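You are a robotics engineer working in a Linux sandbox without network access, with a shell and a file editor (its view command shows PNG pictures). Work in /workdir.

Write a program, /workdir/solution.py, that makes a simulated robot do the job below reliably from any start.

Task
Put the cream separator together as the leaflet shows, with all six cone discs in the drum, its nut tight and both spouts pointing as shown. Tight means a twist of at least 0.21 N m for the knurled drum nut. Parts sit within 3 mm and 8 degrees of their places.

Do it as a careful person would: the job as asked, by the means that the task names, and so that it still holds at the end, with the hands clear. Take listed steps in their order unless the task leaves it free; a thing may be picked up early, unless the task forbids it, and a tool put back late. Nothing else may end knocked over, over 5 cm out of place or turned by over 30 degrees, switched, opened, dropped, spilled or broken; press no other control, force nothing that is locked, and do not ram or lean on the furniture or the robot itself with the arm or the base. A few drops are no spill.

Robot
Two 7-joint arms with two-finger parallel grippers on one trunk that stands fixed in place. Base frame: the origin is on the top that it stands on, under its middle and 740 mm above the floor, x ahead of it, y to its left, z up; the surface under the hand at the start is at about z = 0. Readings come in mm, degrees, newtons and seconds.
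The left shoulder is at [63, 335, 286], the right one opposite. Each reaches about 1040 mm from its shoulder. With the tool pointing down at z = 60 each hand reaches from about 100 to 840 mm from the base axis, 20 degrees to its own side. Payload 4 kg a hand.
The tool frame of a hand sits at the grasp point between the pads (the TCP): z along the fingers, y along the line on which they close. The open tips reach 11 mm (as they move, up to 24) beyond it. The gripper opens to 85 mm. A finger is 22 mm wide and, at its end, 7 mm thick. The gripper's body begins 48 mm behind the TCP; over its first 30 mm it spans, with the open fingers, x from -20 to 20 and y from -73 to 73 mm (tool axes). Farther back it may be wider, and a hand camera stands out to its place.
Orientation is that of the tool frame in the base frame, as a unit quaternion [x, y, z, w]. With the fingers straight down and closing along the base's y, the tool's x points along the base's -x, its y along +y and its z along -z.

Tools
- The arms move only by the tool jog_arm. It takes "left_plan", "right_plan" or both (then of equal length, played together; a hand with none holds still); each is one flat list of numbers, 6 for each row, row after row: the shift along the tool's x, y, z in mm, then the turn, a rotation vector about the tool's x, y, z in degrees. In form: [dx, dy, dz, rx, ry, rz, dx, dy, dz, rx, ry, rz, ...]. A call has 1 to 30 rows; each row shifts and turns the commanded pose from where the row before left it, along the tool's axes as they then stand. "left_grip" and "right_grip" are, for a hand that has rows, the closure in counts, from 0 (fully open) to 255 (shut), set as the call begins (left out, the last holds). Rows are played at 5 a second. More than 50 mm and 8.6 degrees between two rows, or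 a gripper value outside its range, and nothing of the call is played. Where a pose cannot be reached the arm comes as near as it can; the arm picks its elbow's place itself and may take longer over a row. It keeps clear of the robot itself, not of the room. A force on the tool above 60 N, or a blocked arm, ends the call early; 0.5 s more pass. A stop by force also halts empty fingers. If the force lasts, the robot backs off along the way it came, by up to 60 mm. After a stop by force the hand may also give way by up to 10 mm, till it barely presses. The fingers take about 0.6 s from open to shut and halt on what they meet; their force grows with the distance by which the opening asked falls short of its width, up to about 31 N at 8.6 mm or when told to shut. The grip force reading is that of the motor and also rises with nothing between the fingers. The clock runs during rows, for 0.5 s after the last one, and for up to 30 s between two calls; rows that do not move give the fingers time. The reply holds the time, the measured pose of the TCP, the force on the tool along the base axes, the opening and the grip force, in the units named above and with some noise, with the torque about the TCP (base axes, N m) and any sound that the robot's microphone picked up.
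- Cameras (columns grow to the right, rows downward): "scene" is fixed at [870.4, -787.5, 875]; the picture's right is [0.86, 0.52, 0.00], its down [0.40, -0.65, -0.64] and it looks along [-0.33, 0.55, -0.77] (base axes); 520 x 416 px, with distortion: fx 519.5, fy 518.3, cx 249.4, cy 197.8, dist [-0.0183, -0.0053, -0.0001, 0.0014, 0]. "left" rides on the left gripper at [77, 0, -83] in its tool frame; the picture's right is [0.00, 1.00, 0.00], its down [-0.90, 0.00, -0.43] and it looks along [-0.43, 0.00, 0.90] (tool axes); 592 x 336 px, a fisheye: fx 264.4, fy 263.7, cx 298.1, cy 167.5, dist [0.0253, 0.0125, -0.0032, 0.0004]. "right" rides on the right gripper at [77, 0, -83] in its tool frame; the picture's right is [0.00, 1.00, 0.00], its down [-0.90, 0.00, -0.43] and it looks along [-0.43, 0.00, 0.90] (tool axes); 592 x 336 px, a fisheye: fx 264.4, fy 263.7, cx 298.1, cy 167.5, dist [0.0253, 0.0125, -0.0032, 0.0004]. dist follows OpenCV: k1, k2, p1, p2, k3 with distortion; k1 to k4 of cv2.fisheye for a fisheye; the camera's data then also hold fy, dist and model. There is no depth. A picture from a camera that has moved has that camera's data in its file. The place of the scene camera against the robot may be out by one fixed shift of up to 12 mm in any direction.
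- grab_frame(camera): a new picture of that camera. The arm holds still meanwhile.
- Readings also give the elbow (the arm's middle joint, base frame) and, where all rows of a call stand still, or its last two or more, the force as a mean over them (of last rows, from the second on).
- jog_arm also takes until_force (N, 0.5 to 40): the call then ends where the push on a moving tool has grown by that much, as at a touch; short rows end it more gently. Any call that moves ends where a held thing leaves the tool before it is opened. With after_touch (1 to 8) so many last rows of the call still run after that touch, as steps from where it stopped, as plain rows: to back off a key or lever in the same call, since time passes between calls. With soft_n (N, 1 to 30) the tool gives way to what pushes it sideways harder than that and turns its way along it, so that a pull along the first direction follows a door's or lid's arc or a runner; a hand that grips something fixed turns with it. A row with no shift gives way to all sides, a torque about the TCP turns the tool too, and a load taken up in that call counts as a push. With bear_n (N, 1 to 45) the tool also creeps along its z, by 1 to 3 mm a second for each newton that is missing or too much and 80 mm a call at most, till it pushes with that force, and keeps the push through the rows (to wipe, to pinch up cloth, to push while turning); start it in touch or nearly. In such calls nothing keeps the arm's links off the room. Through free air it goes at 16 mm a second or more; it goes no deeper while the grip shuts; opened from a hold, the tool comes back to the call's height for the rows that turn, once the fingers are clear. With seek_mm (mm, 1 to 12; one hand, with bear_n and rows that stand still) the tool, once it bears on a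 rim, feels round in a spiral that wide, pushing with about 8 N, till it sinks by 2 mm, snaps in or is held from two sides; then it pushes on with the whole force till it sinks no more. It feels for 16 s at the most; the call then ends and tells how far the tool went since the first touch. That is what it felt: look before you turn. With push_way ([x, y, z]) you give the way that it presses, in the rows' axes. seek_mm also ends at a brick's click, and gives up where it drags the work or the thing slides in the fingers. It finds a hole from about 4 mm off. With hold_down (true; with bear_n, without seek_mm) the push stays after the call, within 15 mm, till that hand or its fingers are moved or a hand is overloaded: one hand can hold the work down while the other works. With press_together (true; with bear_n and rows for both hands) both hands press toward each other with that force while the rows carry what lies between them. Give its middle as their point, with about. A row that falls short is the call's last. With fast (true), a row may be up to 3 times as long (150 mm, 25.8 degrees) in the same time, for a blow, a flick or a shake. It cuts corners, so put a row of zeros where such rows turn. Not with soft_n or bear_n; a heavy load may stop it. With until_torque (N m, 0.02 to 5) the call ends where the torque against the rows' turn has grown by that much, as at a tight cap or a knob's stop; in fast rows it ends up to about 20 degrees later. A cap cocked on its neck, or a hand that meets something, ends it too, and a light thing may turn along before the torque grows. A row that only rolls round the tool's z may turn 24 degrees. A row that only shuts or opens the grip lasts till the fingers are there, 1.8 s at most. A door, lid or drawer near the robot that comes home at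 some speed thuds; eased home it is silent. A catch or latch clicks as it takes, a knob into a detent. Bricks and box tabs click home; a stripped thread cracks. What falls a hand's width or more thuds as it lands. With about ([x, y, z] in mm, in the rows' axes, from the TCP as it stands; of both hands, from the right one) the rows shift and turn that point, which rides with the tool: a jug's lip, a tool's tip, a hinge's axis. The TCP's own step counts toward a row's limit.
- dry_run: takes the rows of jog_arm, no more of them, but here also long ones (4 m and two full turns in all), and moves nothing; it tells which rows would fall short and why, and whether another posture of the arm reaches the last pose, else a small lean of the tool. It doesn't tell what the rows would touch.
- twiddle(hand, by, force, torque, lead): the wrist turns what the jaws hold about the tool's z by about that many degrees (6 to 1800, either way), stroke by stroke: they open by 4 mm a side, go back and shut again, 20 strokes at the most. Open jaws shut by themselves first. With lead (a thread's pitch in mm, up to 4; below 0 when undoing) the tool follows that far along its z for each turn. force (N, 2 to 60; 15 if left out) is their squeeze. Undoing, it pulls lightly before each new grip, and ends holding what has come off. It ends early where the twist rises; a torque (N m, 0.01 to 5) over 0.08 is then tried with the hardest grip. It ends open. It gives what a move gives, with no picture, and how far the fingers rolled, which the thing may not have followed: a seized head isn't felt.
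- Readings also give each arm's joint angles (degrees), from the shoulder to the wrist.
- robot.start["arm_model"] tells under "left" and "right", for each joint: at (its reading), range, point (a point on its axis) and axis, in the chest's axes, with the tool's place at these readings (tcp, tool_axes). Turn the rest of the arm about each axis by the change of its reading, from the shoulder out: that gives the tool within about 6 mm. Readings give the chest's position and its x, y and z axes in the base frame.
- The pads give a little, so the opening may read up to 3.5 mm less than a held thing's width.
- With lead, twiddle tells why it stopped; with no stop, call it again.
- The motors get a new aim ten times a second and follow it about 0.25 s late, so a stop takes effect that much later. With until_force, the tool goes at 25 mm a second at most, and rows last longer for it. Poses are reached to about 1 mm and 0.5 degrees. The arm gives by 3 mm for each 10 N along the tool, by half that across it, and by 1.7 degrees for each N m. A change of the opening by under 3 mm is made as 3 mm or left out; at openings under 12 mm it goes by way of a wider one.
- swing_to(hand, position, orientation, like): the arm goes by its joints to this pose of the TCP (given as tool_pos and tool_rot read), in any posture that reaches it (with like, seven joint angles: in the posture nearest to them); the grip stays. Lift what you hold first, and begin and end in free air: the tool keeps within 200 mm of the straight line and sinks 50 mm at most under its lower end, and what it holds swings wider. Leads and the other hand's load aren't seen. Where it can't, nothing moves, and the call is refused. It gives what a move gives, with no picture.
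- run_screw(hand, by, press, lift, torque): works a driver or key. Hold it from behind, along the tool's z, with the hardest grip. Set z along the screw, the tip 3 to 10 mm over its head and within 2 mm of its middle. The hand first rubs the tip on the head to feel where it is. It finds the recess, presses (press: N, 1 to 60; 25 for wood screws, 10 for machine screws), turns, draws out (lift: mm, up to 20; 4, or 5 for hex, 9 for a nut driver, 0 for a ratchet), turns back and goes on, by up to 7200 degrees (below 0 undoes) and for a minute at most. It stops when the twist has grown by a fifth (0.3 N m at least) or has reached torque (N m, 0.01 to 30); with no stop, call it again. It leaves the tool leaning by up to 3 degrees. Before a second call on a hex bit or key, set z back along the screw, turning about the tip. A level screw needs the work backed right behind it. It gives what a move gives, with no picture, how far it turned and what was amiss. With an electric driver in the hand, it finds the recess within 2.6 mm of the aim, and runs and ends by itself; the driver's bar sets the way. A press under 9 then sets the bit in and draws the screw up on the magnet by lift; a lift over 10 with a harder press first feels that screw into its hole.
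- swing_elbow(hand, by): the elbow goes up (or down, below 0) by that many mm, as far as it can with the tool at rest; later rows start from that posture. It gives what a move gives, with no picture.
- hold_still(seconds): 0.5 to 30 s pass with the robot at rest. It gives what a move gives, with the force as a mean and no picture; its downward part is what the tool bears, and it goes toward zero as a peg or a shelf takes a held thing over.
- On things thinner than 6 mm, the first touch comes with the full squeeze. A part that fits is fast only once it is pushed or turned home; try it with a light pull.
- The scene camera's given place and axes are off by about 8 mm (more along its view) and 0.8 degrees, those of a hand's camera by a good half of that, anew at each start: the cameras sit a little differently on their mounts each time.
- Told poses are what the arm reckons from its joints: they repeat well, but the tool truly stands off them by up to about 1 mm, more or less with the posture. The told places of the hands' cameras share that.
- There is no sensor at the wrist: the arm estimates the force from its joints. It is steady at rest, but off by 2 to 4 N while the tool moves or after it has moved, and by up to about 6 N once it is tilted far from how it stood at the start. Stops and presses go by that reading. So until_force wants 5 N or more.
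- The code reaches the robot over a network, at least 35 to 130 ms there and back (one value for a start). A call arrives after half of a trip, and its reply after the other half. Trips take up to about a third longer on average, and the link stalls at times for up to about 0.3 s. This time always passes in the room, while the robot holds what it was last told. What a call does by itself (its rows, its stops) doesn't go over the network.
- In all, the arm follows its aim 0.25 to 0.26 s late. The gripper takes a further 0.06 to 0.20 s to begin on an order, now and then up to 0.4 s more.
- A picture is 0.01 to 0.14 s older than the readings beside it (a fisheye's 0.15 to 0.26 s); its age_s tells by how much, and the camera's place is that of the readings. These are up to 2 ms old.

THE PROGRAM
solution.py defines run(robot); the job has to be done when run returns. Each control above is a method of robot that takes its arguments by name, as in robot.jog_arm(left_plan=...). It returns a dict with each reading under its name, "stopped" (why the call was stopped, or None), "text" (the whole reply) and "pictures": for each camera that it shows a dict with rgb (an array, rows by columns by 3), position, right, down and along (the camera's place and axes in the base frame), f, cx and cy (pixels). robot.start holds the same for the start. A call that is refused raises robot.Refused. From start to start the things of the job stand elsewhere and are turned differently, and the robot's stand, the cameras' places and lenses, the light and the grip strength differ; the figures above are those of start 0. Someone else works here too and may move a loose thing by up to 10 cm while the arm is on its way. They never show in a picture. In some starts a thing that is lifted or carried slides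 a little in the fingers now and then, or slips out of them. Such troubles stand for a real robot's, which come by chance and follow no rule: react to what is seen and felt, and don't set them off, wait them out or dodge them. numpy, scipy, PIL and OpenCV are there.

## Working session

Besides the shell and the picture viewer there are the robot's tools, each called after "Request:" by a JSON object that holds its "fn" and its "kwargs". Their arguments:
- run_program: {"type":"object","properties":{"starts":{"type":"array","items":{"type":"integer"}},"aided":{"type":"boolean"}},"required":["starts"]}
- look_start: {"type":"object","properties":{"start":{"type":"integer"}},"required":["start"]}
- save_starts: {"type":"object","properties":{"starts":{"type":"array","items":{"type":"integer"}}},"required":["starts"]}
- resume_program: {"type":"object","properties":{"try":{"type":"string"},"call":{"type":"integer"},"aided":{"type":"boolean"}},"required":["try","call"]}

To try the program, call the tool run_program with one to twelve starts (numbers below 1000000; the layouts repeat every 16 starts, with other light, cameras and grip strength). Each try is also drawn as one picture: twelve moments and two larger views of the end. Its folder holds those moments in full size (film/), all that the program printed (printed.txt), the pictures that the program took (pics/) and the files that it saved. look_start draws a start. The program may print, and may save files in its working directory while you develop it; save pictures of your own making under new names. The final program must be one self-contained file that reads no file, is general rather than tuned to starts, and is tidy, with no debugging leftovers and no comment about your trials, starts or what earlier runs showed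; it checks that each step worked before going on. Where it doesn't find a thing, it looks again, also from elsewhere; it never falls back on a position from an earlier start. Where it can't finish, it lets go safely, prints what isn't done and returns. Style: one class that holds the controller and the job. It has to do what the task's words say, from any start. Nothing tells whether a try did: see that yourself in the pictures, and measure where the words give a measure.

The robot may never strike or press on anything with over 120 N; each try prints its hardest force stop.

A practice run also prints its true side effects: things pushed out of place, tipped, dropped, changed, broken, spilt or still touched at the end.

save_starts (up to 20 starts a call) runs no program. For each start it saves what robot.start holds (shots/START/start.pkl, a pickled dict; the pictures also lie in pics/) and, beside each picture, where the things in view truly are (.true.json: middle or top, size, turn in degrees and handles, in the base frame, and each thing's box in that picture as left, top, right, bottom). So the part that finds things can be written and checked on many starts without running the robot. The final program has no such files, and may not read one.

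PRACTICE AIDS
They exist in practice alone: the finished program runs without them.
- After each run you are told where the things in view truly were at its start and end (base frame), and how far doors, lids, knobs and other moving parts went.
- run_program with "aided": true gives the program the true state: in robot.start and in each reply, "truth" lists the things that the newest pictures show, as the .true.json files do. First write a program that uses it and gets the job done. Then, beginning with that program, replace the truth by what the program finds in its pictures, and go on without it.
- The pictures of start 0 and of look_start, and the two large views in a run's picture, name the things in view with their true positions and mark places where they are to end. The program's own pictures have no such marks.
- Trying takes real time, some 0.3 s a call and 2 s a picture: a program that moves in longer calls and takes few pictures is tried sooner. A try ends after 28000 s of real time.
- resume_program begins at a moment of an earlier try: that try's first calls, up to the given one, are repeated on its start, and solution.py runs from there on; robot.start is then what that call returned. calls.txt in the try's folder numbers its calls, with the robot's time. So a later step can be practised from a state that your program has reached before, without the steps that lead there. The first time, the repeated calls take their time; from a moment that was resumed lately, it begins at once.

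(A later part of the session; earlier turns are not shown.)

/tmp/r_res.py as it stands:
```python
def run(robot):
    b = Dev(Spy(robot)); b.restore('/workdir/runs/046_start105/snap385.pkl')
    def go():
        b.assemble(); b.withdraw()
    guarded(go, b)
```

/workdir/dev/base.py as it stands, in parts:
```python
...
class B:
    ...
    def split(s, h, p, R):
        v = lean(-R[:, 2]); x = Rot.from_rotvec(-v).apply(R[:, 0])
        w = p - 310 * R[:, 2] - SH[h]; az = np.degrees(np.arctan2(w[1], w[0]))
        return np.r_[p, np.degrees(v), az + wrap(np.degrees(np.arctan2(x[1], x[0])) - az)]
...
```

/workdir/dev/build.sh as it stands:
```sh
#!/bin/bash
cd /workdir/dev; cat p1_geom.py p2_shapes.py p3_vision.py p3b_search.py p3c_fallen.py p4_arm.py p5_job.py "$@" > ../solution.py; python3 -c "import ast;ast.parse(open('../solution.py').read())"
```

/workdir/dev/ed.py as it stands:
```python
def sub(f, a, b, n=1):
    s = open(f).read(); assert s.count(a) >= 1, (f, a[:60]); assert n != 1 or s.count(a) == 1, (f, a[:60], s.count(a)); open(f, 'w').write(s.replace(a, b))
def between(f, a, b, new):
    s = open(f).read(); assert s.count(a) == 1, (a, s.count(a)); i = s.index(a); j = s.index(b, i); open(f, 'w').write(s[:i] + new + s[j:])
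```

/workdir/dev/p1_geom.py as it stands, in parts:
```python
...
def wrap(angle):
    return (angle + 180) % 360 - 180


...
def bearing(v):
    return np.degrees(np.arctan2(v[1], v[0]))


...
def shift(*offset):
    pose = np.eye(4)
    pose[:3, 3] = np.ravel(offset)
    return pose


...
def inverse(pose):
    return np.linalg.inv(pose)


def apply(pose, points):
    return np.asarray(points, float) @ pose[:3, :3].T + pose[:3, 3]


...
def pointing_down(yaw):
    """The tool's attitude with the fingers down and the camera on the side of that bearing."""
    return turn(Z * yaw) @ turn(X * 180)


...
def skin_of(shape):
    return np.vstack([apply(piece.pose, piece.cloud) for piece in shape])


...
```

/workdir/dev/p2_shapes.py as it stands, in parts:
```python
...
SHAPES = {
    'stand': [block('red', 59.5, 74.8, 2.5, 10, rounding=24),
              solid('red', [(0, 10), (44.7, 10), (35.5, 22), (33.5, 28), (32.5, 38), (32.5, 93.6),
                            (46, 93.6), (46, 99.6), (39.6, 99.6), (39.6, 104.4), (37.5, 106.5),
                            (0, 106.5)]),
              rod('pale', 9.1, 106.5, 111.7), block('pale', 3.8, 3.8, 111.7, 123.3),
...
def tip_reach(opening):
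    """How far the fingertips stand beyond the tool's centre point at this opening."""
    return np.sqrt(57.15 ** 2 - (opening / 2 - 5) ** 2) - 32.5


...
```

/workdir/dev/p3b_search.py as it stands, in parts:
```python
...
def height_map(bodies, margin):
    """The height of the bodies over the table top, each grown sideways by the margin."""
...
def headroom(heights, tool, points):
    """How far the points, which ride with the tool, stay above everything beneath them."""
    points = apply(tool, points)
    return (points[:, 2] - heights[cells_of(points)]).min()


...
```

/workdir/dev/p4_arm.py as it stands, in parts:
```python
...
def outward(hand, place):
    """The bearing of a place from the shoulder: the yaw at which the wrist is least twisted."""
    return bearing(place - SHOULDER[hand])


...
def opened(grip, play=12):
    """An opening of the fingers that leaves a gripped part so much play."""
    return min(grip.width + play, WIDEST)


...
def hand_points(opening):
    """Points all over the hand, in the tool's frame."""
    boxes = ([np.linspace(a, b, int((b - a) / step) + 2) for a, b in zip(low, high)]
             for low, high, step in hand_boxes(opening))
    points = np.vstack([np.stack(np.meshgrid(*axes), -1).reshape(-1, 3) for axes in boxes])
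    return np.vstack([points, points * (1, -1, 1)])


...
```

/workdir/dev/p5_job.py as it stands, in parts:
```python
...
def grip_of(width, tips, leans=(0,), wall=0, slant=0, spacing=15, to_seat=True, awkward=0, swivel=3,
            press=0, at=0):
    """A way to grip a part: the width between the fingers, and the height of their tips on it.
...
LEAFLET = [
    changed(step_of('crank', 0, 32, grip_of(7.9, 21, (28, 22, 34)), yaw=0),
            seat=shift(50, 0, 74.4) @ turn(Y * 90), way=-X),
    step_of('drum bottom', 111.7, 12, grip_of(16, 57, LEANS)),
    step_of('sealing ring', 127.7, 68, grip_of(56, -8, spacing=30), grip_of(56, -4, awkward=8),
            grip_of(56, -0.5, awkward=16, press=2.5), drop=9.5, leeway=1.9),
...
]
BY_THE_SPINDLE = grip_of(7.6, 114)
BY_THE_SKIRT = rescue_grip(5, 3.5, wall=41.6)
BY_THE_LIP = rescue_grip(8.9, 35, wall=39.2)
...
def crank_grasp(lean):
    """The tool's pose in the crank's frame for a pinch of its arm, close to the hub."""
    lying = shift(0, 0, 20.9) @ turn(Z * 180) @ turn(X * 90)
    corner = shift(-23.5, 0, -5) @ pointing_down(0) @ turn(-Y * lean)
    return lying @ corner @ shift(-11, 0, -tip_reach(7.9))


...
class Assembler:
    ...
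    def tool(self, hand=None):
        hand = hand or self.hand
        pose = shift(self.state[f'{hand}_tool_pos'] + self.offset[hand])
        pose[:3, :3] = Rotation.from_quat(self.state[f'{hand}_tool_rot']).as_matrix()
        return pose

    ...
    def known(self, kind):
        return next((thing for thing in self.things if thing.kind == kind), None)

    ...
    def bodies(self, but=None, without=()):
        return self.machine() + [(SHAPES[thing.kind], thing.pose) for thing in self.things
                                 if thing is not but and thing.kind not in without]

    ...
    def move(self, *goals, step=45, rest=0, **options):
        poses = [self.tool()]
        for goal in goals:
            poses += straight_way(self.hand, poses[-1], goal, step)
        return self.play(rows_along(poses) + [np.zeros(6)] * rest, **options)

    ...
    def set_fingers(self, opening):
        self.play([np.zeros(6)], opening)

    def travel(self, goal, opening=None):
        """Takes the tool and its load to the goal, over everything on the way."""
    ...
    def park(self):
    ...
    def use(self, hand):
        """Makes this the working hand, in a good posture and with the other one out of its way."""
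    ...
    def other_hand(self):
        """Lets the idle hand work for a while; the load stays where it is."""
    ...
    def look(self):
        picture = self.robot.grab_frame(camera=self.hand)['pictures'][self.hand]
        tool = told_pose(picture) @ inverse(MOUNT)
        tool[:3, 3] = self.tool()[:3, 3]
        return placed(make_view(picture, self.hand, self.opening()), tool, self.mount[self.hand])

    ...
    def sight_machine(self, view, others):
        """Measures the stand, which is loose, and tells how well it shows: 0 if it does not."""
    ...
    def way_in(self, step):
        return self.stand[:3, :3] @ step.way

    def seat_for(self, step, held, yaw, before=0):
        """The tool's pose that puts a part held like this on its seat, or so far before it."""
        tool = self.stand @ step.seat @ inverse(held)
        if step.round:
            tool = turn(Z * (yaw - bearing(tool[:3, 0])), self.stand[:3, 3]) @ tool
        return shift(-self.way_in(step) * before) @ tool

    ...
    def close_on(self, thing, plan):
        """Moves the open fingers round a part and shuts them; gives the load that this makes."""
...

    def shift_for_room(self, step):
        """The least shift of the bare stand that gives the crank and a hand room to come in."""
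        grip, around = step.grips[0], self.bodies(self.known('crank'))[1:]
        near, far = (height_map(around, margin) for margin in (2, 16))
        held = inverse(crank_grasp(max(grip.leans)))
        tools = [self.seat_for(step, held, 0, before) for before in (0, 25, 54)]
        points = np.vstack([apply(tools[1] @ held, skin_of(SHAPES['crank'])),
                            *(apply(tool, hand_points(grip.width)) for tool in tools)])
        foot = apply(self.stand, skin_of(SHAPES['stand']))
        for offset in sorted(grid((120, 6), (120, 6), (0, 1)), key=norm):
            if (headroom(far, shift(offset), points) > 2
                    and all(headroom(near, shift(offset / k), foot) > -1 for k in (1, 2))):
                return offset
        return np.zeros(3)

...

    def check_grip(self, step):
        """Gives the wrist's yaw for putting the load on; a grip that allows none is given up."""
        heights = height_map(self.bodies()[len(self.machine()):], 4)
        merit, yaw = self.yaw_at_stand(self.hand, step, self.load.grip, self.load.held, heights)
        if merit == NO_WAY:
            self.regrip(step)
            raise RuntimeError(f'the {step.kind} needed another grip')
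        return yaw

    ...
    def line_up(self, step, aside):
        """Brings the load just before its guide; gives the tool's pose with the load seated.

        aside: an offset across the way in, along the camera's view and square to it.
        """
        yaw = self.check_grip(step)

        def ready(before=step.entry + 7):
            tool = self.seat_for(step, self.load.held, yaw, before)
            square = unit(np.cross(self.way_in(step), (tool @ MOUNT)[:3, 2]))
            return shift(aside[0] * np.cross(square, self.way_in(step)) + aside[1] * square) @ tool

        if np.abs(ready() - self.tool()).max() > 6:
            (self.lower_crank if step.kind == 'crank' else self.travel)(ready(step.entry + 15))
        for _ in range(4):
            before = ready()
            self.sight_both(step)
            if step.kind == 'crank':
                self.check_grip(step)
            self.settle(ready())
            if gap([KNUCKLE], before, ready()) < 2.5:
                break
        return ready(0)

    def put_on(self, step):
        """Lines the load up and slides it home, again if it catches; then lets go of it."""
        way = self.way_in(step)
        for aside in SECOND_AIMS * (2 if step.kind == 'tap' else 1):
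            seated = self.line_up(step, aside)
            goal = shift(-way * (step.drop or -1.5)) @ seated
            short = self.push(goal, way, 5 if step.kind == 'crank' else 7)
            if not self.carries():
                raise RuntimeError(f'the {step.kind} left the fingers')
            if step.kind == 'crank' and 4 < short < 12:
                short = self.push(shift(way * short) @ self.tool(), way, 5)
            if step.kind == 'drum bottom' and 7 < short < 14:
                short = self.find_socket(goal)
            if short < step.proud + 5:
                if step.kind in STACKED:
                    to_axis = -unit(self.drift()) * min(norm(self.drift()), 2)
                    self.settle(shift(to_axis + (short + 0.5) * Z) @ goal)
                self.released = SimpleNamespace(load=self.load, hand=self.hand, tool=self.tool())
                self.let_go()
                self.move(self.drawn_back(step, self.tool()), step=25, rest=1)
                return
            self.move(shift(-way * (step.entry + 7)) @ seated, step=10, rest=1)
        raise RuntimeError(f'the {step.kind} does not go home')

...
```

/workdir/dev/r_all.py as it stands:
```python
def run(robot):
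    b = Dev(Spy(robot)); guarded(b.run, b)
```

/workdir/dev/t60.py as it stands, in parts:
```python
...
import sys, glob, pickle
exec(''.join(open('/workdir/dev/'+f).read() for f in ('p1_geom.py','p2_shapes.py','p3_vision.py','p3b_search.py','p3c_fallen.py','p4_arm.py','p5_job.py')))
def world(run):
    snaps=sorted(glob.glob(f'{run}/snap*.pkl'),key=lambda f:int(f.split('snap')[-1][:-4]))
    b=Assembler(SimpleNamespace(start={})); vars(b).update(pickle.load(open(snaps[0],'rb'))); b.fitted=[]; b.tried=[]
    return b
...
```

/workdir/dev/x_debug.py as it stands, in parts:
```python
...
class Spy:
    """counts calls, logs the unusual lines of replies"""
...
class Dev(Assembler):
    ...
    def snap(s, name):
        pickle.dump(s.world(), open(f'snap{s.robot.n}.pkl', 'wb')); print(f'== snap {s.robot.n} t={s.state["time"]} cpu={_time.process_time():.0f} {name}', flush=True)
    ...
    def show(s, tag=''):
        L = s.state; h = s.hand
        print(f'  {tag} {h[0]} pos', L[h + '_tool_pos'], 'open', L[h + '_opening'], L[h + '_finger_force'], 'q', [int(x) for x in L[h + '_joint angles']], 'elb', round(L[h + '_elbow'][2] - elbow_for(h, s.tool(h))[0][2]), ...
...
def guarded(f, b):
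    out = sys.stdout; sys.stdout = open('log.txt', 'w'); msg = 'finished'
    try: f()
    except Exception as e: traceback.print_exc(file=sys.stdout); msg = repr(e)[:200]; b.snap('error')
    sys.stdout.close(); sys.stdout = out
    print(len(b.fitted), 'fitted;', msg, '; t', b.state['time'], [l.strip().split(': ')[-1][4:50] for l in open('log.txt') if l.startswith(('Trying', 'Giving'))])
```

View /workdir/v/a.png

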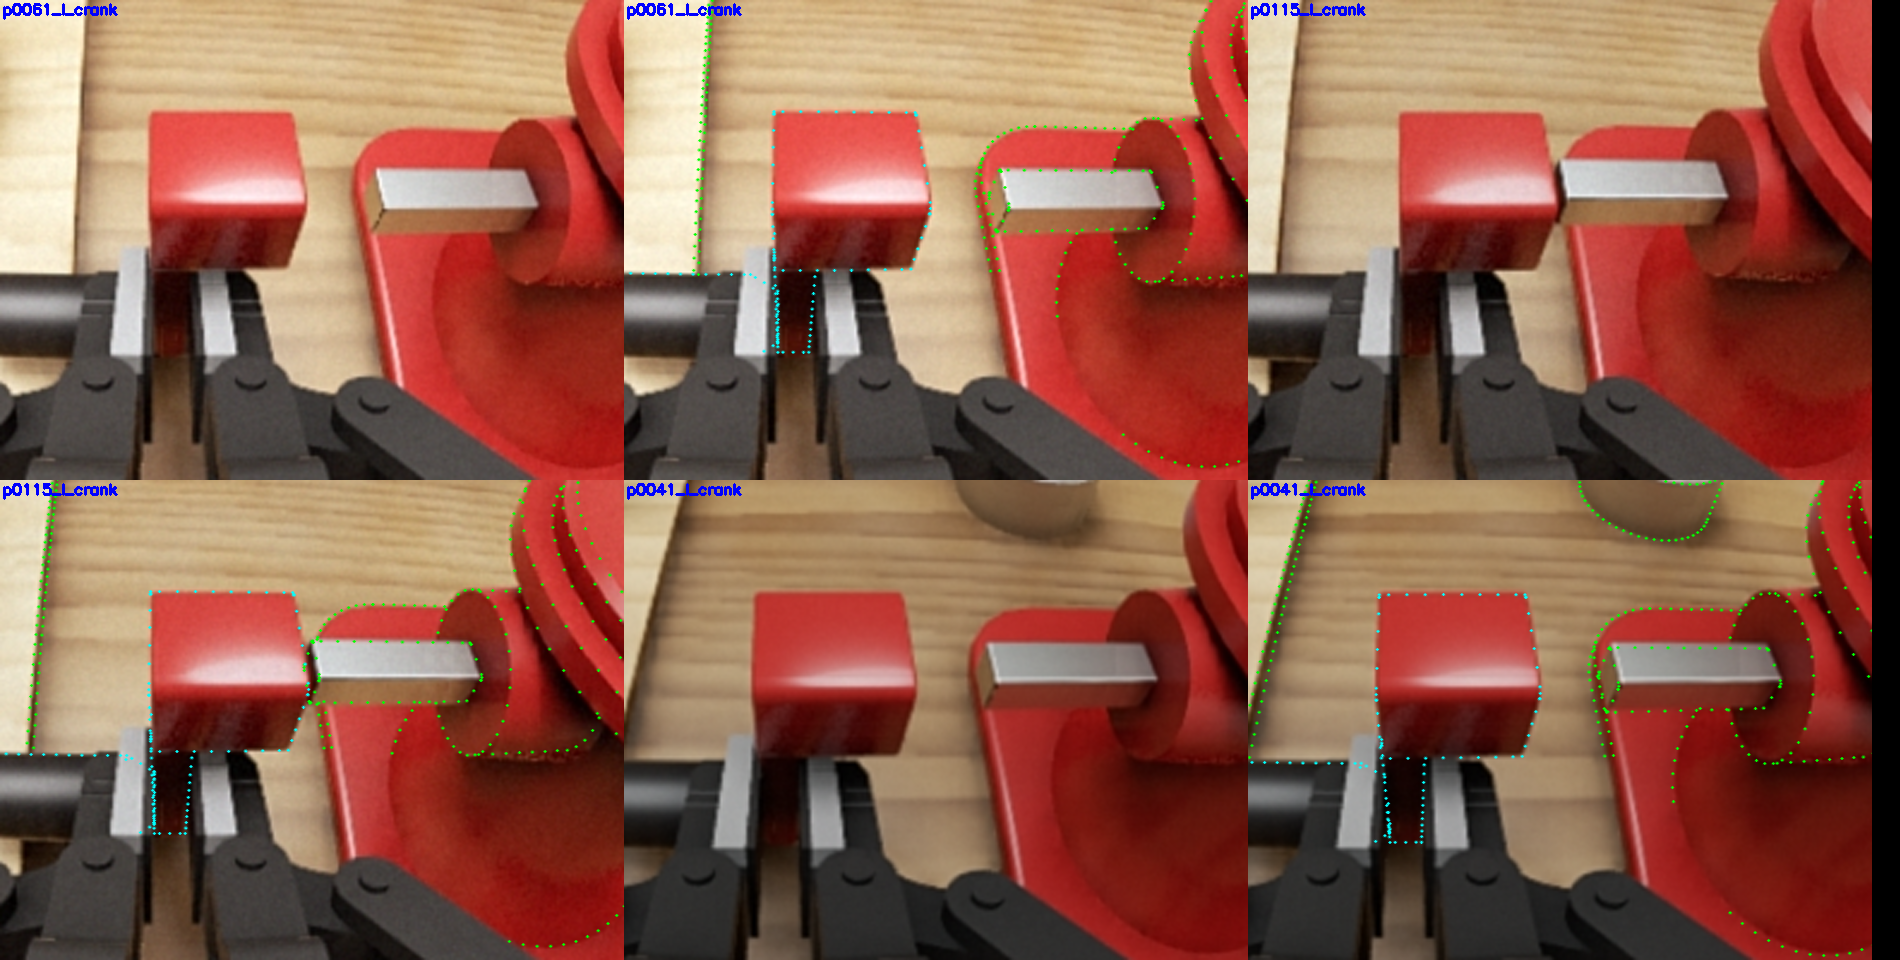

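```bash
cd /workdir/dev; cat t62.py; cat r_res.py; cat ed.py; grep -n "def hand_points" -A22 p2_shapes.py p4_arm.py | head -60; grep -n "def opened" -A6 p*.py; grep -n "def headroom" -A10 p*.py;  grep -n "def outward" -A6 p*.py
```

```text
exec(open('t60.py').read().split("if __name__")[0])
import time
seen={}
for run in sorted(glob.glob('/workdir/runs/0[45][0-9]_start*')):
    n=int(run.split('start')[1])
    if not run.split('/')[-1].startswith(('046','049','054','057','058')): continue
    b=world(run); step=LEAFLET[0]; crank=b.known('crank')
    if crank is None: print("skip",run); continue
    p=b.plan(step,crank)
    t=time.time(); o=b.shift_for_room(step); out=[o[:2]]
    if n%16 not in seen:
        seen[n%16]=1; s=b.stand
        for d in ((28,65),(0,90),(-15,83),(-60,40),(40,20)):
            b.stand=shift(*d,0)@s; out.append(b.shift_for_room(step)[:2])
    print(n%16,n,p.hand,*out,round(time.time()-t,1))
def run(robot):
    b = Dev(Spy(robot)); b.restore('SNAP')
    def go():
        b.assemble(); b.withdraw()
    guarded(go, b)
def sub(f, a, b, n=1):
    s = open(f).read(); assert s.count(a) >= 1, (f, a[:60]); assert n != 1 or s.count(a) == 1, (f, a[:60], s.count(a)); open(f, 'w').write(s.replace(a, b))
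def between(f, a, b, new):
    s = open(f).read(); assert s.count(a) == 1, (a, s.count(a)); i = s.index(a); j = s.index(b, i); open(f, 'w').write(s[:i] + new + s[j:])
p4_arm.py:139:def hand_points(opening):
p4_arm.py-140-    """Points all over the hand, in the tool's frame."""
p4_arm.py-141-    boxes = ([np.linspace(a, b, int((b - a) / step) + 2) for a, b in zip(low, high)]
p4_arm.py-142-             for low, high, step in hand_boxes(opening))
p4_arm.py-143-    points = np.vstack([np.stack(np.meshgrid(*axes), -1).reshape(-1, 3) for axes in boxes])
p4_arm.py-144-    return np.vstack([points, points * (1, -1, 1)])
p4_arm.py-145-
p4_arm.py-146-
p4_arm.py-147-def fouls(opening, points, margin=0):
p4_arm.py-148-    """Whether the hand, coming in along its fingers, meets one of these points in its frame."""
p4_arm.py-149-    points = np.c_[points[:, 0], np.abs(points[:, 1]), points[:, 2]]
p4_arm.py-150-    return any(((points[:, :2] + margin > low[:2]).all(1) & (points - margin < high).all(1)).any()
p4_arm.py-151-               for low, high, _ in hand_boxes(opening))
p4_arm.py-152-
p4_arm.py-153-
p4_arm.py-154-def hands_clash(between, held_width, openings):
p4_arm.py-155-    """Whether a hand that comes in and shuts meets the other one, which then opens and leaves.
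p4_arm.py-156-
p4_arm.py-157-    between: the pose of the hand that comes, in the other one's frame.
p4_arm.py-158-    """
p4_arm.py-159-    holding = apply(inverse(between), hand_points(held_width))
p4_arm.py-160-    come = apply(between, hand_points(min(openings)))
p4_arm.py-161-    return (any(fouls(opening, holding, 3) for opening in openings)
p4_arm.py:122:def opened(grip, play=12):
p4_arm.py-123-    """An opening of the fingers that leaves a gripped part so much play."""
p4_arm.py-124-    return min(grip.width + play, WIDEST)
p4_arm.py-125-
p4_arm.py-126-
p4_arm.py-127-def hand_boxes(opening):
p4_arm.py-128-    """Boxes round one half of the hand, camera and wrist: two corners and a spacing of points."""
p3b_search.py:26:def headroom(heights, tool, points):
p3b_search.py-27-    """How far the points, which ride with the tool, stay above everything beneath them."""
p3b_search.py-28-    points = apply(tool, points)
p3b_search.py-29-    return (points[:, 2] - heights[cells_of(points)]).min()
p3b_search.py-30-
p3b_search.py-31-
p3b_search.py-32-def tones(image):
p3b_search.py-33-    """Redness, blueness and brightness on a scale that the exposure only shifts."""
p3b_search.py-34-    red, green, blue = np.moveaxis(np.log(image + 8), -1, 0)
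p3b_search.py-35-    return np.stack([red - green, blue - green, (red + green + blue) / 3], -1)
p3b_search.py-36-
p4_arm.py:50:def outward(hand, place):
p4_arm.py-51-    """The bearing of a place from the shoulder: the yaw at which the wrist is least twisted."""
p4_arm.py-52-    return bearing(place - SHOULDER[hand])
p4_arm.py-53-
p4_arm.py-54-
p4_arm.py-55-def within_reach(hand, tool, limit):
p4_arm.py-56-    """The tool's pose, drawn into the arm's range by up to limit if it lies beyond."""
```

```bash
cd /workdir/dev; export OMP_NUM_THREADS=1 OPENBLAS_NUM_THREADS=1; python3 - <<'E'
from ed import *
f='p5_job.py'
sub(f,"BY_THE_SPINDLE = grip_of(7.6, 114)\n","BY_THE_SHAFT = grip_of(8.6, 66, at=68)\n")
between(f,"    def shift_for_room(self, step):","    def check_grip(self, step):",'''    def lack_of_room(self, step):
        """How far the bare stand has to go back, and can, for the crank and a hand to come in."""
        grip, around = step.grips[0], self.bodies(self.known('crank'))[1:]
        near, far = (height_map(around, margin) for margin in (3, 16))
        held = inverse(crank_grasp(grip.leans[0]))
        tools = [self.seat_for(step, held, 0, before) for before in (0, 25, step.entry + 15)]
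        points = np.vstack([apply(tools[1] @ held, skin_of(SHAPES['crank'])),
                            *(apply(tool, hand_points(grip.width)) for tool in tools)])
        foot, needed = apply(self.stand, skin_of(SHAPES['stand'])), 0
        if headroom(near, np.eye(4), points) > 0:
            return 0
        for distance in range(15, 121, 5):
            back = shift(self.way_in(step) * distance)
            if headroom(near, back, foot) < -1:
                break
            if headroom(near, back, points) > 0:
                needed = distance
            if headroom(far, back, points) > 0:
                break
        return needed

    def slide_stand(self, distance):
        """Slides the bare stand back, holding it by its shaft: pushed any higher it would tip."""
        yaw = wrap(outward(self.hand, self.stand[:3, 3]) - bearing(self.stand[:3, 0]))
        grip = BY_THE_SHAFT
        grasp = (shift(grip.at, 0, grip.tips + tip_reach(grip.width))
                 @ pointing_down(180 * (abs(yaw) > 90)))
        plan = SimpleNamespace(grip=grip, grasp=grasp, wide=opened(grip, 18), back=shift(0, 0, -70))
        self.use(self.hand)
        self.travel(self.stand @ grasp @ plan.back, plan.wide)
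        self.sight_machine(self.look(), [])
        held = self.close_on(SimpleNamespace(kind='stand', pose=self.stand), plan).held
        self.move(shift(-distance * self.stand[:3, 0]) @ self.tool(), step=5, until_force=25)
        self.stand = shift((self.tool() @ held - self.stand)[:3, 3] * (1, 1, 0)) @ self.stand
        self.set_fingers(plan.wide)
        self.move(self.tool() @ plan.back, step=20, rest=1)
        self.sight_machine(self.look(), [])

    def make_room(self, step):
        """Has the idle hand slide the stand, if that is too close to other things for the crank."""
        distance = self.lack_of_room(step)
        if distance:
            self.park()
            with self.other_hand():
                self.slide_stand(distance)
                self.park()
            raise RuntimeError('the stand needed more room')

''')
E
cat > t62.py <<'E'
exec(open('t60.py').read().split("if __name__")[0])
import time
seen={}
def margin(b,step):
    grip, around = step.grips[0], b.bodies(b.known('crank'))[1:]
    held = inverse(crank_grasp(grip.leans[0]))
    tools = [b.seat_for(step, held, 0, before) for before in (0, 25, step.entry + 15)]
    points = np.vstack([apply(tools[1] @ held, skin_of(SHAPES['crank'])), *(apply(tool, hand_points(grip.width)) for tool in tools)])
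    return max([-1]+[m for m in range(0,30,2) if headroom(height_map(around,m),np.eye(4),points)>0])
for run in sorted(glob.glob('/workdir/runs/0[45][0-9]_start*')):
    n=int(run.split('start')[1])
    if not run.split('/')[-1].startswith(('046','049','054','057','058')): continue
    b=world(run); step=LEAFLET[0]; crank=b.known('crank')
    if crank is None: print("skip",run); continue
    t=time.time(); o=b.lack_of_room(step); out=[o,'margin',margin(b,step)]
    if n%16 not in seen:
        seen[n%16]=1; s=b.stand
        for d in ((28,65),(0,90),(-15,83),(-60,40),(40,20),(0,30),(-90,0),(90,0)):
            b.stand=shift(*d,0)@s; out.append((b.lack_of_room(step),margin(b,step)))
    print(n%16,n,*out,round(time.time()-t,1))
E
./build.sh x_debug.py r_all.py; head -12 t60.py; python3 t62.py | sort -n
```

```text
"""clearance of the crank's way in, for all surveyed worlds"""
import sys, glob, pickle
exec(''.join(open('/workdir/dev/'+f).read() for f in ('p1_geom.py','p2_shapes.py','p3_vision.py','p3b_search.py','p3c_fallen.py','p4_arm.py','p5_job.py')))
def world(run):
    snaps=sorted(glob.glob(f'{run}/snap*.pkl'),key=lambda f:int(f.split('snap')[-1][:-4]))
    b=Assembler(SimpleNamespace(start={})); vars(b).update(pickle.load(open(snaps[0],'rb'))); b.fitted=[]; b.tried=[]
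    return b
if __name__=='__main__':
  for run in sorted(glob.glob('/workdir/runs/05[478]_start*')):
    b=world(run); step=LEAFLET[0]; crank=b.known('crank')
    skin=skin_of(SHAPES['crank'])[::3]
    out=[]
0 112 0 margin 24 (60, -1) (85, -1) (75, -1) (0, -1) (0, 4) (25, -1) (0, 28) (0, 20) 1.6
0 160 0 margin 28 0.2
0 176 0 margin 28 0.2
skip /workdir/runs/046_start107
1 113 0 margin 28 (30, -1) (75, -1) (45, -1) (0, 22) (0, 28) (0, 20) (0, 28) (0, 24) 1.8
1 161 0 margin 28 0.2
1 177 0 margin 28 0.2
2 114 0 margin 20 (65, -1) (90, -1) (80, -1) (30, -1) (25, -1) (30, -1) (0, 28) (0, 4) 1.6
2 178 0 margin 20 0.2
3 115 0 margin 28 (0, 18) (20, -1) (0, 12) (0, 28) (0, 28) (0, 28) (0, 28) (0, 28) 1.7
3 179 0 margin 28 0.2
3 179 0 margin 28 0.2
4 116 0 margin 28 (35, -1) (55, -1) (45, -1) (0, 28) (0, 26) (0, 22) (0, 28) (0, 28) 1.7
4 180 0 margin 28 0.2
4 180 0 margin 28 0.2
5 117 0 margin 28 (30, -1) (50, -1) (40, -1) (0, 28) (0, 28) (0, 26) (0, 28) (0, 28) 1.7
5 181 0 margin 28 0.2
6 102 0 margin 28 (55, -1) (70, -1) (60, -1) (0, 14) (0, 10) (0, 4) (0, 28) (0, 28) 1.6
6 118 0 margin 20 0.2
6 150 0 margin 28 0.2
6 182 0 margin 16 0.2
7 103 0 margin 12 (0, 16) (0, 12) (0, 28) (0, 12) (0, 28) (0, 28) (0, -1) (0, 28) 1.5
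7 119 0 margin 10 0.2
7 151 0 margin 10 0.2
7 151 0 margin 10 0.2
7 183 0 margin 12 0.2
8 104 0 margin 28 (25, -1) (45, -1) (30, -1) (0, 28) (0, 28) (0, 28) (0, 28) (0, -1) 1.5
8 120 0 margin 28 0.2
8 152 0 margin 28 0.2
8 184 0 margin 28 0.2
9 105 0 margin 28 (0, 8) (0, 8) (0, 26) (0, 28) (0, 28) (0, 28) (0, 28) (0, 28) 1.6
9 121 0 margin 28 0.2
9 153 0 margin 28 0.2
9 185 0 margin 28 0.2
10 106 0 margin 28 (25, -1) (45, -1) (35, -1) (0, 28) (0, 28) (0, 28) (0, 28) (0, 28) 1.5
10 122 0 margin 28 0.2
10 154 0 margin 28 0.2
10 186 0 margin 28 0.2
11 123 0 margin 28 (35, -1) (50, -1) (30, -1) (0, 28) (0, 28) (0, 26) (0, 28) (0, 28) 1.8
11 155 0 margin 28 0.2
11 171 0 margin 28 0.2
11 187 0 margin 28 0.2
12 108 0 margin 28 (50, -1) (75, -1) (70, -1) (25, -1) (0, 12) (15, 2) (0, 10) (0, 28) 1.6
12 124 0 margin 28 0.2
12 156 0 margin 28 0.2
12 172 0 margin 28 0.2
12 188 0 margin 28 0.2
13 109 0 margin 28 (40, -1) (65, -1) (55, -1) (0, 28) (0, 18) (0, 14) (0, 28) (0, 28) 1.7
13 125 0 margin 28 0.2
13 157 0 margin 28 0.2
13 173 0 margin 28 0.2
13 189 0 margin 28 0.2
14 110 0 margin 22 (25, -1) (50, -1) (30, -1) (0, 28) (0, 28) (0, 28) (0, 26) (0, 20) 1.6
14 158 0 margin 26 0.2
14 174 0 margin 24 0.2
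14 174 0 margin 26 0.2
15 111 0 margin 28 (40, -1) (65, -1) (55, -1) (0, 28) (0, 18) (0, 14) (0, 28) (0, 28) 1.6
15 159 0 margin 28 0.2
15 175 0 margin 28 0.2
15 175 0 margin 28 0.2
```

```bash
cd /workdir/dev; python3 - <<'E'
from ed import *
f='p5_job.py'
sub(f,"""        if np.abs(ready() - self.tool()).max() > 6:
""","""        if np.abs(ready(step.entry + 11) - self.tool()).max() > 10:
""")
sub(f,"""            self.move(shift(-way * (step.entry + 7)) @ seated, step=10, rest=1)
        raise""","""            # The force reading jumps where the arm turns back, so the next push gets a run-up.
            self.move(shift(-way * (step.entry + 15)) @ seated, step=10, rest=1)
        raise""")
E
cat > e25.py <<'E'
class Moved(Dev):
    def survey(s):
        super().survey()
        near, foot = height_map(s.bodies()[1:], 5), apply(s.stand, skin_of(SHAPES['stand']))
        D = [d for d in range(30, 101, 5) if all(headroom(near, shift(k * s.stand[:3, 0]), foot) > -1 for k in range(0, d + 1, 5))]
        if not D: print('  no free place'); return
        d = D[-1] if s.rng.uniform() < 0.6 else s.rng.choice(D[len(D) // 2:])
        old = s.stand; print('  INJECT', s.mode, d)
        s.slide_stand(-d); s.park(); print('  slid', (s.stand - old)[:3, 3], bearing(s.stand[:3, 0]) - bearing(old[:3, 0]))
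        if s.mode == 'surprise': s.stand, s.axis = old, old[:3, 3]
        s.snap('injected')
    def play(s, rows, opening=None, **o):
        r = super().play(rows, opening, **o)
        if s.verbose: s.show(f'row F {s.state[s.hand + "_force"]} T {s.state[s.hand + "_wrist_torque"]}')
        return r
    verbose = False
    def slide_stand(s, d):
        s.verbose = True
        try: super().slide_stand(d)
        finally: s.verbose = False
    def make_room(s, step):
        print('  room', s.lack_of_room(step)); super().make_room(step)
def run(robot):
    b = Moved(Spy(robot))
    b.rng = np.random.default_rng(int(abs(robot.start['right_joint angles'][0] * 1000 + robot.start['pictures']['scene']['f'] * 100)))
    u = b.rng.uniform()
    b.mode = 'surprise' if u < 0.7 else 'leave'
    print(b.mode)
    LEAFLET[:] = [LEAFLET[k] for k in (0, 1)]
    guarded(b.run, b)
E
./build.sh x_debug.py e25.py; awk 'length>100' p5_job.py; grep -n "def raised" -A4 p*.py
```

```text
p1_geom.py:228:def raised(pose, height):
p1_geom.py-229-    return shift(Z * height) @ pose
p1_geom.py-230-
p1_geom.py-231-
p1_geom.py-232-def surface(piece, pose, count):
```

Request:
{"fn": "run_program", "kwargs": {"starts": [123,205,206,208,210,211,212,214]}}

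```text
start 123: the program ran to its end; ended at 205 s after 105 calls; force stops 0; side effects: none; picture: runs/061_start123/film.png
truly, at the start (base frame, mm): separator stand middle [520.0, -75.0, 62.0], turned 90.0 degrees; crank middle [453.0, 138.0, 21.0], turned 93.0 degrees; drum bottom middle [545.0, -500.0, 42.0], turned 56.0 degrees; sealing ring middle [505.0, -320.0, 24.0], turned 90.0 degrees; cone disc middle [665.0, -405.0, 29.0], turned 90.0 degrees; cone disc middle [665.0, -320.0, 29.0], turned 90.0 degrees; cone disc middle [665.0, -235.0, 29.0], turned 90.0 degrees; cone disc middle [585.0, -405.0, 29.0], turned 90.0 degrees; cone disc middle [585.0, -320.0, 29.0], turned 90.0 degrees; cone disc middle [585.0, -235.0, 29.0], turned 90.0 degrees; drum hood middle [505.0, -235.0, 35.0], turned 90.0 degrees; skim milk spout middle [696.0, -84.0, 34.0], turned -133.0 degrees; cream spout middle [556.0, 176.0, 31.0], turned 143.0 degrees; float chamber middle [712.0, 272.0, 31.0], turned -62.0 degrees; float middle [429.0, -481.0, 14.0], turned 57.0 degrees; milk tank middle [509.0, 417.0, 48.0], turned 122.0 degrees
truly, at the end (base frame, mm): separator stand middle [515.0, -26.0, 62.0], turned 90.0 degrees; crank middle [515.0, 48.0, 48.0], turned 90.0 degrees; drum bottom middle [515.0, -37.0, 154.0], turned 95.0 degrees; sealing ring middle [505.0, -320.0, 24.0], turned 90.0 degrees; cone disc middle [665.0, -405.0, 29.0], turned 90.0 degrees; cone disc middle [665.0, -320.0, 29.0], turned 90.0 degrees; cone disc middle [665.0, -235.0, 29.0], turned 90.0 degrees; cone disc middle [585.0, -405.0, 29.0], turned 90.0 degrees; cone disc middle [585.0, -320.0, 29.0], turned 90.0 degrees; cone disc middle [585.0, -235.0, 29.0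], turned 90.0 degrees; drum hood middle [505.0, -235.0, 35.0], turned 90.0 degrees; skim milk spout middle [696.0, -84.0, 34.0], turned -133.0 degrees; cream spout middle [558.0, 178.0, 31.0], turned 143.0 degrees; float chamber middle [712.0, 272.0, 31.0], turned -62.0 degrees; float middle [429.0, -481.0, 14.0], turned 57.0 degrees; milk tank middle [509.0, 417.0, 48.0], turned 122.0 degrees
leave
2 fitted; finished ; t 205.4 ['stand needed more room.']

start 205: the program ran to its end; ended at 221 s after 110 calls; force stops 0; side effects: none; picture: runs/061_start205/film.png
truly, at the start (base frame, mm): separator stand middle [520.0, -175.0, 62.0], turned 90.0 degrees; crank middle [434.0, 34.0, 21.0], turned 92.0 degrees; drum bottom middle [512.0, -603.0, 42.0], turned -6.0 degrees; sealing ring middle [503.0, -447.0, 24.0], turned 96.0 degrees; cone disc middle [671.0, -515.0, 29.0], turned 96.0 degrees; cone disc middle [662.0, -430.0, 29.0], turned 96.0 degrees; cone disc middle [654.0, -346.0, 29.0], turned 96.0 degrees; cone disc middle [592.0, -523.0, 29.0], turned 96.0 degrees; cone disc middle [583.0, -439.0, 29.0], turned 96.0 degrees; cone disc middle [574.0, -354.0, 29.0], turned 96.0 degrees; drum hood middle [686.0, -139.0, 25.0], turned -30.0 degrees; skim milk spout middle [642.0, 68.0, 44.0], turned 42.0 degrees; cream spout middle [537.0, 71.0, 31.0], turned 142.0 degrees; float chamber middle [683.0, 230.0, 31.0], turned 77.0 degrees; float middle [649.0, -255.0, 14.0], turned -116.0 degrees; milk tank middle [383.0, 280.0, 49.0], turned -129.0 degrees
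truly, at the end (base frame, mm): separator stand middle [516.0, -168.0, 62.0], turned 91.0 degrees; crank middle [514.0, -95.0, 47.0], turned 91.0 degrees; drum bottom middle [516.0, -179.0, 154.0], turned 3.0 degrees; sealing ring middle [503.0, -447.0, 24.0], turned 96.0 degrees; cone disc middle [671.0, -515.0, 29.0], turned 96.0 degrees; cone disc middle [662.0, -430.0, 29.0], turned 96.0 degrees; cone disc middle [654.0, -346.0, 29.0], turned 96.0 degrees; cone disc middle [592.0, -523.0, 29.0], turned 96.0 degrees; cone disc middle [583.0, -439.0, 29.0], turned 96.0 degrees; cone disc middle [574.0, -354.0, 29.0], turned 96.0 degrees; drum hood middle [686.0, -139.0, 25.0], turned -30.0 degrees; skim milk spout middle [642.0, 68.0, 44.0], turned 42.0 degrees; cream spout middle [537.0, 71.0, 31.0], turned 142.0 degrees; float chamber middle [683.0, 230.0, 31.0], turned 77.0 degrees; float middle [649.0, -255.0, 14.0], turned -116.0 degrees; milk tank middle [383.0, 281.0, 49.0], turned -129.0 degrees
leave
2 fitted; finished ; t 221.2 ['stand needed more room.']

start 206: the program ran to its end; ended at 521 s after 190 calls; force stops 0; side effects: none; picture: runs/061_start206/film.png
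truly, at the start (base frame, mm): separator stand middle [518.0, -127.0, 62.0], turned 96.0 degrees; crank middle [435.0, 108.0, 21.0], turned 83.0 degrees; drum bottom middle [626.0, -534.0, 42.0], turned -5.0 degrees; sealing ring middle [502.0, -350.0, 24.0], turned 89.0 degrees; cone disc middle [661.0, -437.0, 29.0], turned 89.0 degrees; cone disc middle [662.0, -352.0, 29.0], turned 89.0 degrees; cone disc middle [663.0, -267.0, 29.0], turned 89.0 degrees; cone disc middle [581.0, -436.0, 29.0], turned 89.0 degrees; cone disc middle [582.0, -351.0, 29.0], turned 89.0 degrees; cone disc middle [583.0, -266.0, 29.0], turned 89.0 degrees; drum hood middle [655.0, -55.0, 25.0], turned 144.0 degrees; skim milk spout middle [646.0, 112.0, 44.0], turned 33.0 degrees; cream spout middle [543.0, 130.0, 31.0], turned 133.0 degrees; float chamber middle [627.0, 319.0, 31.0], turned -99.0 degrees; float middle [437.0, -549.0, 14.0], turned -179.0 degrees; milk tank middle [447.0, 362.0, 51.0], turned -58.0 degrees
truly, at the end (base frame, mm): separator stand middle [512.0, -100.0, 62.0], turned 96.0 degrees; crank middle [356.0, -82.0, 11.0], turned 150.0 degrees; drum bottom middle [626.0, -534.0, 42.0], turned -5.0 degrees; sealing ring middle [502.0, -350.0, 24.0], turned 89.0 degrees; cone disc middle [661.0, -437.0, 29.0], turned 89.0 degrees; cone disc middle [662.0, -352.0, 29.0], turned 89.0 degrees; cone disc middle [663.0, -267.0, 29.0], turned 89.0 degrees; cone disc middle [581.0, -436.0, 29.0], turned 89.0 degrees; cone disc middle [582.0, -351.0, 29.0], turned 89.0 degrees; cone disc middle [583.0, -266.0, 29.0], turned 89.0 degrees; drum hood middle [655.0, -55.0, 25.0], turned 144.0 degrees; skim milk spout middle [646.0, 112.0, 44.0], turned 33.0 degrees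; cream spout middle [543.0, 130.0, 31.0], turned 133.0 degrees; float chamber middle [627.0, 319.0, 31.0], turned -99.0 degrees; float middle [437.0, -549.0, 14.0], turned -179.0 degrees; milk tank middle [447.0, 362.0, 51.0], turned -58.0 degrees
leave
0 fitted; finished ; t 520.7 ['crank met something on its way down.', 'crank met something on its way down.', 'crank met something on its way down.', 'crank met something on its way down.', 'crank met something on its way down.', 'crank met something on its way down.', 'crank met something on its way down.', 'stand needed more room.', 'crank met something on its way down.', 'crank met something on its way down.', 'crank met something on its way down.', 'crank does not show between the fingers.', 'crank needed another grip.', 'crank needed another grip.', ' step failed too often.']

start 208: the program ran to its end; ended at 235 s after 127 calls; force stops 0; side effects: none; picture: runs/061_start208/film.png
truly, at the start (base frame, mm): separator stand middle [526.0, -179.0, 62.0], turned 91.0 degrees; crank middle [452.0, 44.0, 21.0], turned 87.0 degrees; drum bottom middle [411.0, -549.0, 42.0], turned 146.0 degrees; sealing ring middle [500.0, -405.0, 24.0], turned 91.0 degrees; cone disc middle [661.0, -488.0, 29.0], turned 91.0 degrees; cone disc middle [660.0, -403.0, 29.0], turned 91.0 degrees; cone disc middle [659.0, -318.0, 29.0], turned 91.0 degrees; cone disc middle [581.0, -489.0, 29.0], turned 91.0 degrees; cone disc middle [580.0, -404.0, 29.0], turned 91.0 degrees; cone disc middle [579.0, -319.0, 29.0], turned 91.0 degrees; drum hood middle [676.0, -172.0, 25.0], turned 36.0 degrees; skim milk spout middle [662.0, 62.0, 44.0], turned 37.0 degrees; cream spout middle [558.0, 73.0, 31.0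], turned 137.0 degrees; float chamber middle [665.0, 268.0, 31.0], turned 156.0 degrees; float middle [494.0, -491.0, 24.0], turned 74.0 degrees; milk tank middle [460.0, 302.0, 51.0], turned -130.0 degrees
truly, at the end (base frame, mm): separator stand middle [521.0, -164.0, 62.0], turned 91.0 degrees; crank middle [519.0, -91.0, 47.0], turned 91.0 degrees; drum bottom middle [521.0, -175.0, 154.0], turned -95.0 degrees; sealing ring middle [500.0, -405.0, 24.0], turned 91.0 degrees; cone disc middle [661.0, -488.0, 29.0], turned 91.0 degrees; cone disc middle [660.0, -403.0, 29.0], turned 91.0 degrees; cone disc middle [659.0, -318.0, 29.0], turned 91.0 degrees; cone disc middle [581.0, -489.0, 29.0], turned 91.0 degrees; cone disc middle [580.0, -404.0, 29.0], turned 91.0 degrees; cone disc middle [579.0, -319.0, 29.0], turned 91.0 degrees; drum hood middle [676.0, -172.0, 25.0], turned 36.0 degrees; skim milk spout middle [662.0, 62.0, 44.0], turned 37.0 degrees; cream spout middle [558.0, 73.0, 31.0], turned 137.0 degrees; float chamber middle [665.0, 268.0, 31.0], turned 156.0 degrees; float middle [494.0, -491.0, 24.0], turned 74.0 degrees; milk tank middle [460.0, 303.0, 51.0], turned -130.0 degrees
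leave
2 fitted; finished ; t 235.1 ['stand needed more room.']

start 210: the program ran to its end; ended at 238 s after 115 calls; force stops 0; side effects: none; picture: runs/061_start210/film.png
truly, at the start (base frame, mm): separator stand middle [520.0, -175.0, 62.0], turned 90.0 degrees; crank middle [421.0, 56.0, 21.0], turned 80.0 degrees; drum bottom middle [496.0, -570.0, 44.0], turned -130.0 degrees; sealing ring middle [505.0, -420.0, 24.0], turned 90.0 degrees; cone disc middle [665.0, -505.0, 29.0], turned 90.0 degrees; cone disc middle [665.0, -420.0, 29.0], turned 90.0 degrees; cone disc middle [665.0, -335.0, 29.0], turned 90.0 degrees; cone disc middle [585.0, -505.0, 29.0], turned 90.0 degrees; cone disc middle [585.0, -420.0, 29.0], turned 90.0 degrees; cone disc middle [585.0, -335.0, 29.0], turned 90.0 degrees; drum hood middle [422.0, -446.0, 35.0], turned 23.0 degrees; skim milk spout middle [632.0, 48.0, 44.0], turned 30.0 degrees; cream spout middle [529.0, 72.0, 31.0], turned 130.0 degrees; float chamber middle [700.0, 283.0, 27.0], turned 91.0 degrees; float middle [588.0, -604.0, 14.0], turned 74.0 degrees; milk tank middle [483.0, 271.0, 53.0], turned 172.0 degrees
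truly, at the end (base frame, mm): separator stand middle [527.0, -161.0, 62.0], turned 90.0 degrees; crank middle [527.0, -89.0, 47.0], turned 90.0 degrees; drum bottom middle [526.0, -173.0, 154.0], turned -87.0 degrees; sealing ring middle [505.0, -420.0, 24.0], turned 90.0 degrees; cone disc middle [665.0, -505.0, 29.0], turned 90.0 degrees; cone disc middle [665.0, -420.0, 29.0], turned 90.0 degrees; cone disc middle [665.0, -335.0, 29.0], turned 90.0 degrees; cone disc middle [585.0, -505.0, 29.0], turned 90.0 degrees; cone disc middle [585.0, -420.0, 29.0], turned 90.0 degrees; cone disc middle [585.0, -335.0, 29.0], turned 90.0 degrees; drum hood middle [422.0, -446.0, 35.0], turned 23.0 degrees; skim milk spout middle [632.0, 48.0, 44.0], turned 30.0 degrees; cream spout middle [529.0, 72.0, 31.0], turned 130.0 degrees; float chamber middle [700.0, 283.0, 27.0], turned 91.0 degrees; float middle [588.0, -604.0, 14.0], turned 74.0 degrees; milk tank middle [483.0, 271.0, 53.0], turned 172.0 degrees
leave
2 fitted; finished ; t 238.0 ['stand needed more room.', 'stand needed more room.']

start 211: the program ran to its end; ended at 227 s after 99 calls; force stops 0; side effects: none; picture: runs/061_start211/film.png
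truly, at the start (base frame, mm): separator stand middle [510.0, -180.0, 62.0], turned 89.0 degrees; crank middle [442.0, 52.0, 21.0], turned 101.0 degrees; drum bottom middle [668.0, -244.0, 42.0], turned -31.0 degrees; sealing ring middle [520.0, -403.0, 24.0], turned 88.0 degrees; cone disc middle [677.0, -494.0, 29.0], turned 88.0 degrees; cone disc middle [680.0, -409.0, 29.0], turned 88.0 degrees; cone disc middle [683.0, -324.0, 29.0], turned 88.0 degrees; cone disc middle [597.0, -491.0, 29.0], turned 88.0 degrees; cone disc middle [600.0, -406.0, 29.0], turned 88.0 degrees; cone disc middle [603.0, -321.0, 29.0], turned 88.0 degrees; drum hood middle [523.0, -318.0, 35.0], turned 88.0 degrees; skim milk spout middle [643.0, 117.0, 44.0], turned 51.0 degrees; cream spout middle [538.0, 104.0, 31.0], turned 151.0 degrees; float chamber middle [607.0, 360.0, 27.0], turned 111.0 degrees; float middle [523.0, -599.0, 14.0], turned 124.0 degrees; milk tank middle [430.0, 218.0, 53.0], turned 101.0 degrees
truly, at the end (base frame, mm): separator stand middle [506.0, -136.0, 62.0], turned 89.0 degrees; crank middle [508.0, -63.0, 47.0], turned 89.0 degrees; drum bottom middle [506.0, -146.0, 154.0], turned -93.0 degrees; sealing ring middle [520.0, -403.0, 24.0], turned 88.0 degrees; cone disc middle [677.0, -494.0, 29.0], turned 88.0 degrees; cone disc middle [680.0, -409.0, 29.0], turned 88.0 degrees; cone disc middle [683.0, -324.0, 29.0], turned 88.0 degrees; cone disc middle [597.0, -491.0, 29.0], turned 88.0 degrees; cone disc middle [600.0, -406.0, 29.0], turned 88.0 degrees; cone disc middle [603.0, -321.0, 29.0], turned 88.0 degrees; drum hood middle [523.0, -318.0, 35.0], turned 88.0 degrees; skim milk spout middle [643.0, 117.0, 44.0], turned 51.0 degrees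; cream spout middle [538.0, 104.0, 31.0], turned 151.0 degrees; float chamber middle [607.0, 360.0, 27.0], turned 111.0 degrees; float middle [523.0, -599.0, 14.0], turned 124.0 degrees; milk tank middle [430.0, 218.0, 53.0], turned 101.0 degrees
surprise
2 fitted; finished ; t 227.4 ['crank met something on its way down.', 'stand needed more room.']

start 212: the program ran to its end; ended at 501 s after 173 calls; force stops 0; side effects: none; picture: runs/061_start212/film.png
truly, at the start (base frame, mm): separator stand middle [520.0, -75.0, 62.0], turned 90.0 degrees; crank middle [422.0, 150.0, 21.0], turned 88.0 degrees; drum bottom middle [471.0, -412.0, 52.0], turned 47.0 degrees; sealing ring middle [515.0, -321.0, 24.0], turned 90.0 degrees; cone disc middle [676.0, -405.0, 29.0], turned 90.0 degrees; cone disc middle [675.0, -320.0, 29.0], turned 90.0 degrees; cone disc middle [675.0, -235.0, 29.0], turned 90.0 degrees; cone disc middle [596.0, -406.0, 29.0], turned 90.0 degrees; cone disc middle [595.0, -321.0, 29.0], turned 90.0 degrees; cone disc middle [595.0, -236.0, 29.0], turned 90.0 degrees; drum hood middle [673.0, -74.0, 25.0], turned 31.0 degrees; skim milk spout middle [632.0, 171.0, 44.0], turned 38.0 degrees; cream spout middle [527.0, 180.0, 31.0], turned 138.0 degrees; float chamber middle [652.0, 369.0, 31.0], turned -144.0 degrees; float middle [410.0, -288.0, 24.0], turned 84.0 degrees; milk tank middle [446.0, 315.0, 53.0], turned 88.0 degrees
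truly, at the end (base frame, mm): separator stand middle [515.0, -52.0, 62.0], turned 90.0 degrees; crank middle [352.0, -71.0, 11.0], turned 131.0 degrees; drum bottom middle [471.0, -412.0, 52.0], turned 47.0 degrees; sealing ring middle [515.0, -321.0, 24.0], turned 90.0 degrees; cone disc middle [676.0, -405.0, 29.0], turned 90.0 degrees; cone disc middle [675.0, -320.0, 29.0], turned 90.0 degrees; cone disc middle [675.0, -235.0, 29.0], turned 90.0 degrees; cone disc middle [596.0, -406.0, 29.0], turned 90.0 degrees; cone disc middle [595.0, -321.0, 29.0], turned 90.0 degrees; cone disc middle [595.0, -236.0, 29.0], turned 90.0 degrees; drum hood middle [673.0, -74.0, 25.0], turned 31.0 degrees; skim milk spout middle [632.0, 171.0, 44.0], turned 38.0 degrees; cream spout middle [527.0, 180.0, 31.0], turned 138.0 degrees; float chamber middle [652.0, 369.0, 31.0], turned -144.0 degrees; float middle [410.0, -288.0, 24.0], turned 84.0 degrees; milk tank middle [446.0, 315.0, 53.0], turned 88.0 degrees
surprise
0 fitted; finished ; t 500.7 ['crank met something on its way down.', 'stand needed more room.', 'crank met something on its way down.', 'crank met something on its way down.', 'crank met something on its way down.', 'crank met something on its way down.', 'crank met something on its way down.', 'crank met something on its way down.', 'crank met something on its way down.', 'crank met something on its way down.', 'crank met something on its way down.', 'crank met something on its way down.', 'crank met something on its way down.', 'crank met something on its way down.', ' step failed too often.']

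start 214: the program ran to its end; ended at 242 s after 117 calls; force stops 0; side effects: none; picture: runs/061_start214/film.png
truly, at the start (base frame, mm): separator stand middle [523.0, -171.0, 62.0], turned 81.0 degrees; crank middle [425.0, 33.0, 21.0], turned 93.0 degrees; drum bottom middle [485.0, -522.0, 52.0], turned -19.0 degrees; sealing ring middle [508.0, -421.0, 24.0], turned 91.0 degrees; cone disc middle [670.0, -502.0, 29.0], turned 91.0 degrees; cone disc middle [668.0, -417.0, 29.0], turned 91.0 degrees; cone disc middle [666.0, -332.0, 29.0], turned 91.0 degrees; cone disc middle [590.0, -504.0, 29.0], turned 91.0 degrees; cone disc middle [588.0, -419.0, 29.0], turned 91.0 degrees; cone disc middle [586.0, -334.0, 29.0], turned 91.0 degrees; drum hood middle [562.0, -637.0, 25.0], turned 35.0 degrees; skim milk spout middle [632.0, 70.0, 44.0], turned 43.0 degrees; cream spout middle [527.0, 72.0, 31.0], turned 143.0 degrees; float chamber middle [647.0, 316.0, 27.0], turned 11.0 degrees; float middle [388.0, -141.0, 14.0], turned 142.0 degrees; milk tank middle [395.0, 271.0, 53.0], turned -56.0 degrees
truly, at the end (base frame, mm): separator stand middle [521.0, -165.0, 62.0], turned 81.0 degrees; crank middle [532.0, -93.0, 47.0], turned 81.0 degrees; drum bottom middle [519.0, -176.0, 154.0], turned 81.0 degrees; sealing ring middle [508.0, -421.0, 24.0], turned 91.0 degrees; cone disc middle [670.0, -502.0, 29.0], turned 91.0 degrees; cone disc middle [668.0, -417.0, 29.0], turned 91.0 degrees; cone disc middle [666.0, -332.0, 29.0], turned 91.0 degrees; cone disc middle [590.0, -504.0, 29.0], turned 91.0 degrees; cone disc middle [588.0, -419.0, 29.0], turned 91.0 degrees; cone disc middle [586.0, -334.0, 29.0], turned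 91.0 degrees; drum hood middle [562.0, -637.0, 25.0], turned 35.0 degrees; skim milk spout middle [632.0, 70.0, 44.0], turned 43.0 degrees; cream spout middle [527.0, 72.0, 31.0], turned 143.0 degrees; float chamber middle [647.0, 316.0, 27.0], turned 11.0 degrees; float middle [388.0, -141.0, 14.0], turned 142.0 degrees; milk tank middle [395.0, 271.0, 53.0], turned -56.0 degrees
surprise
2 fitted; finished ; t 242.1 ['crank met something on its way down.', 'stand needed more room.']
```

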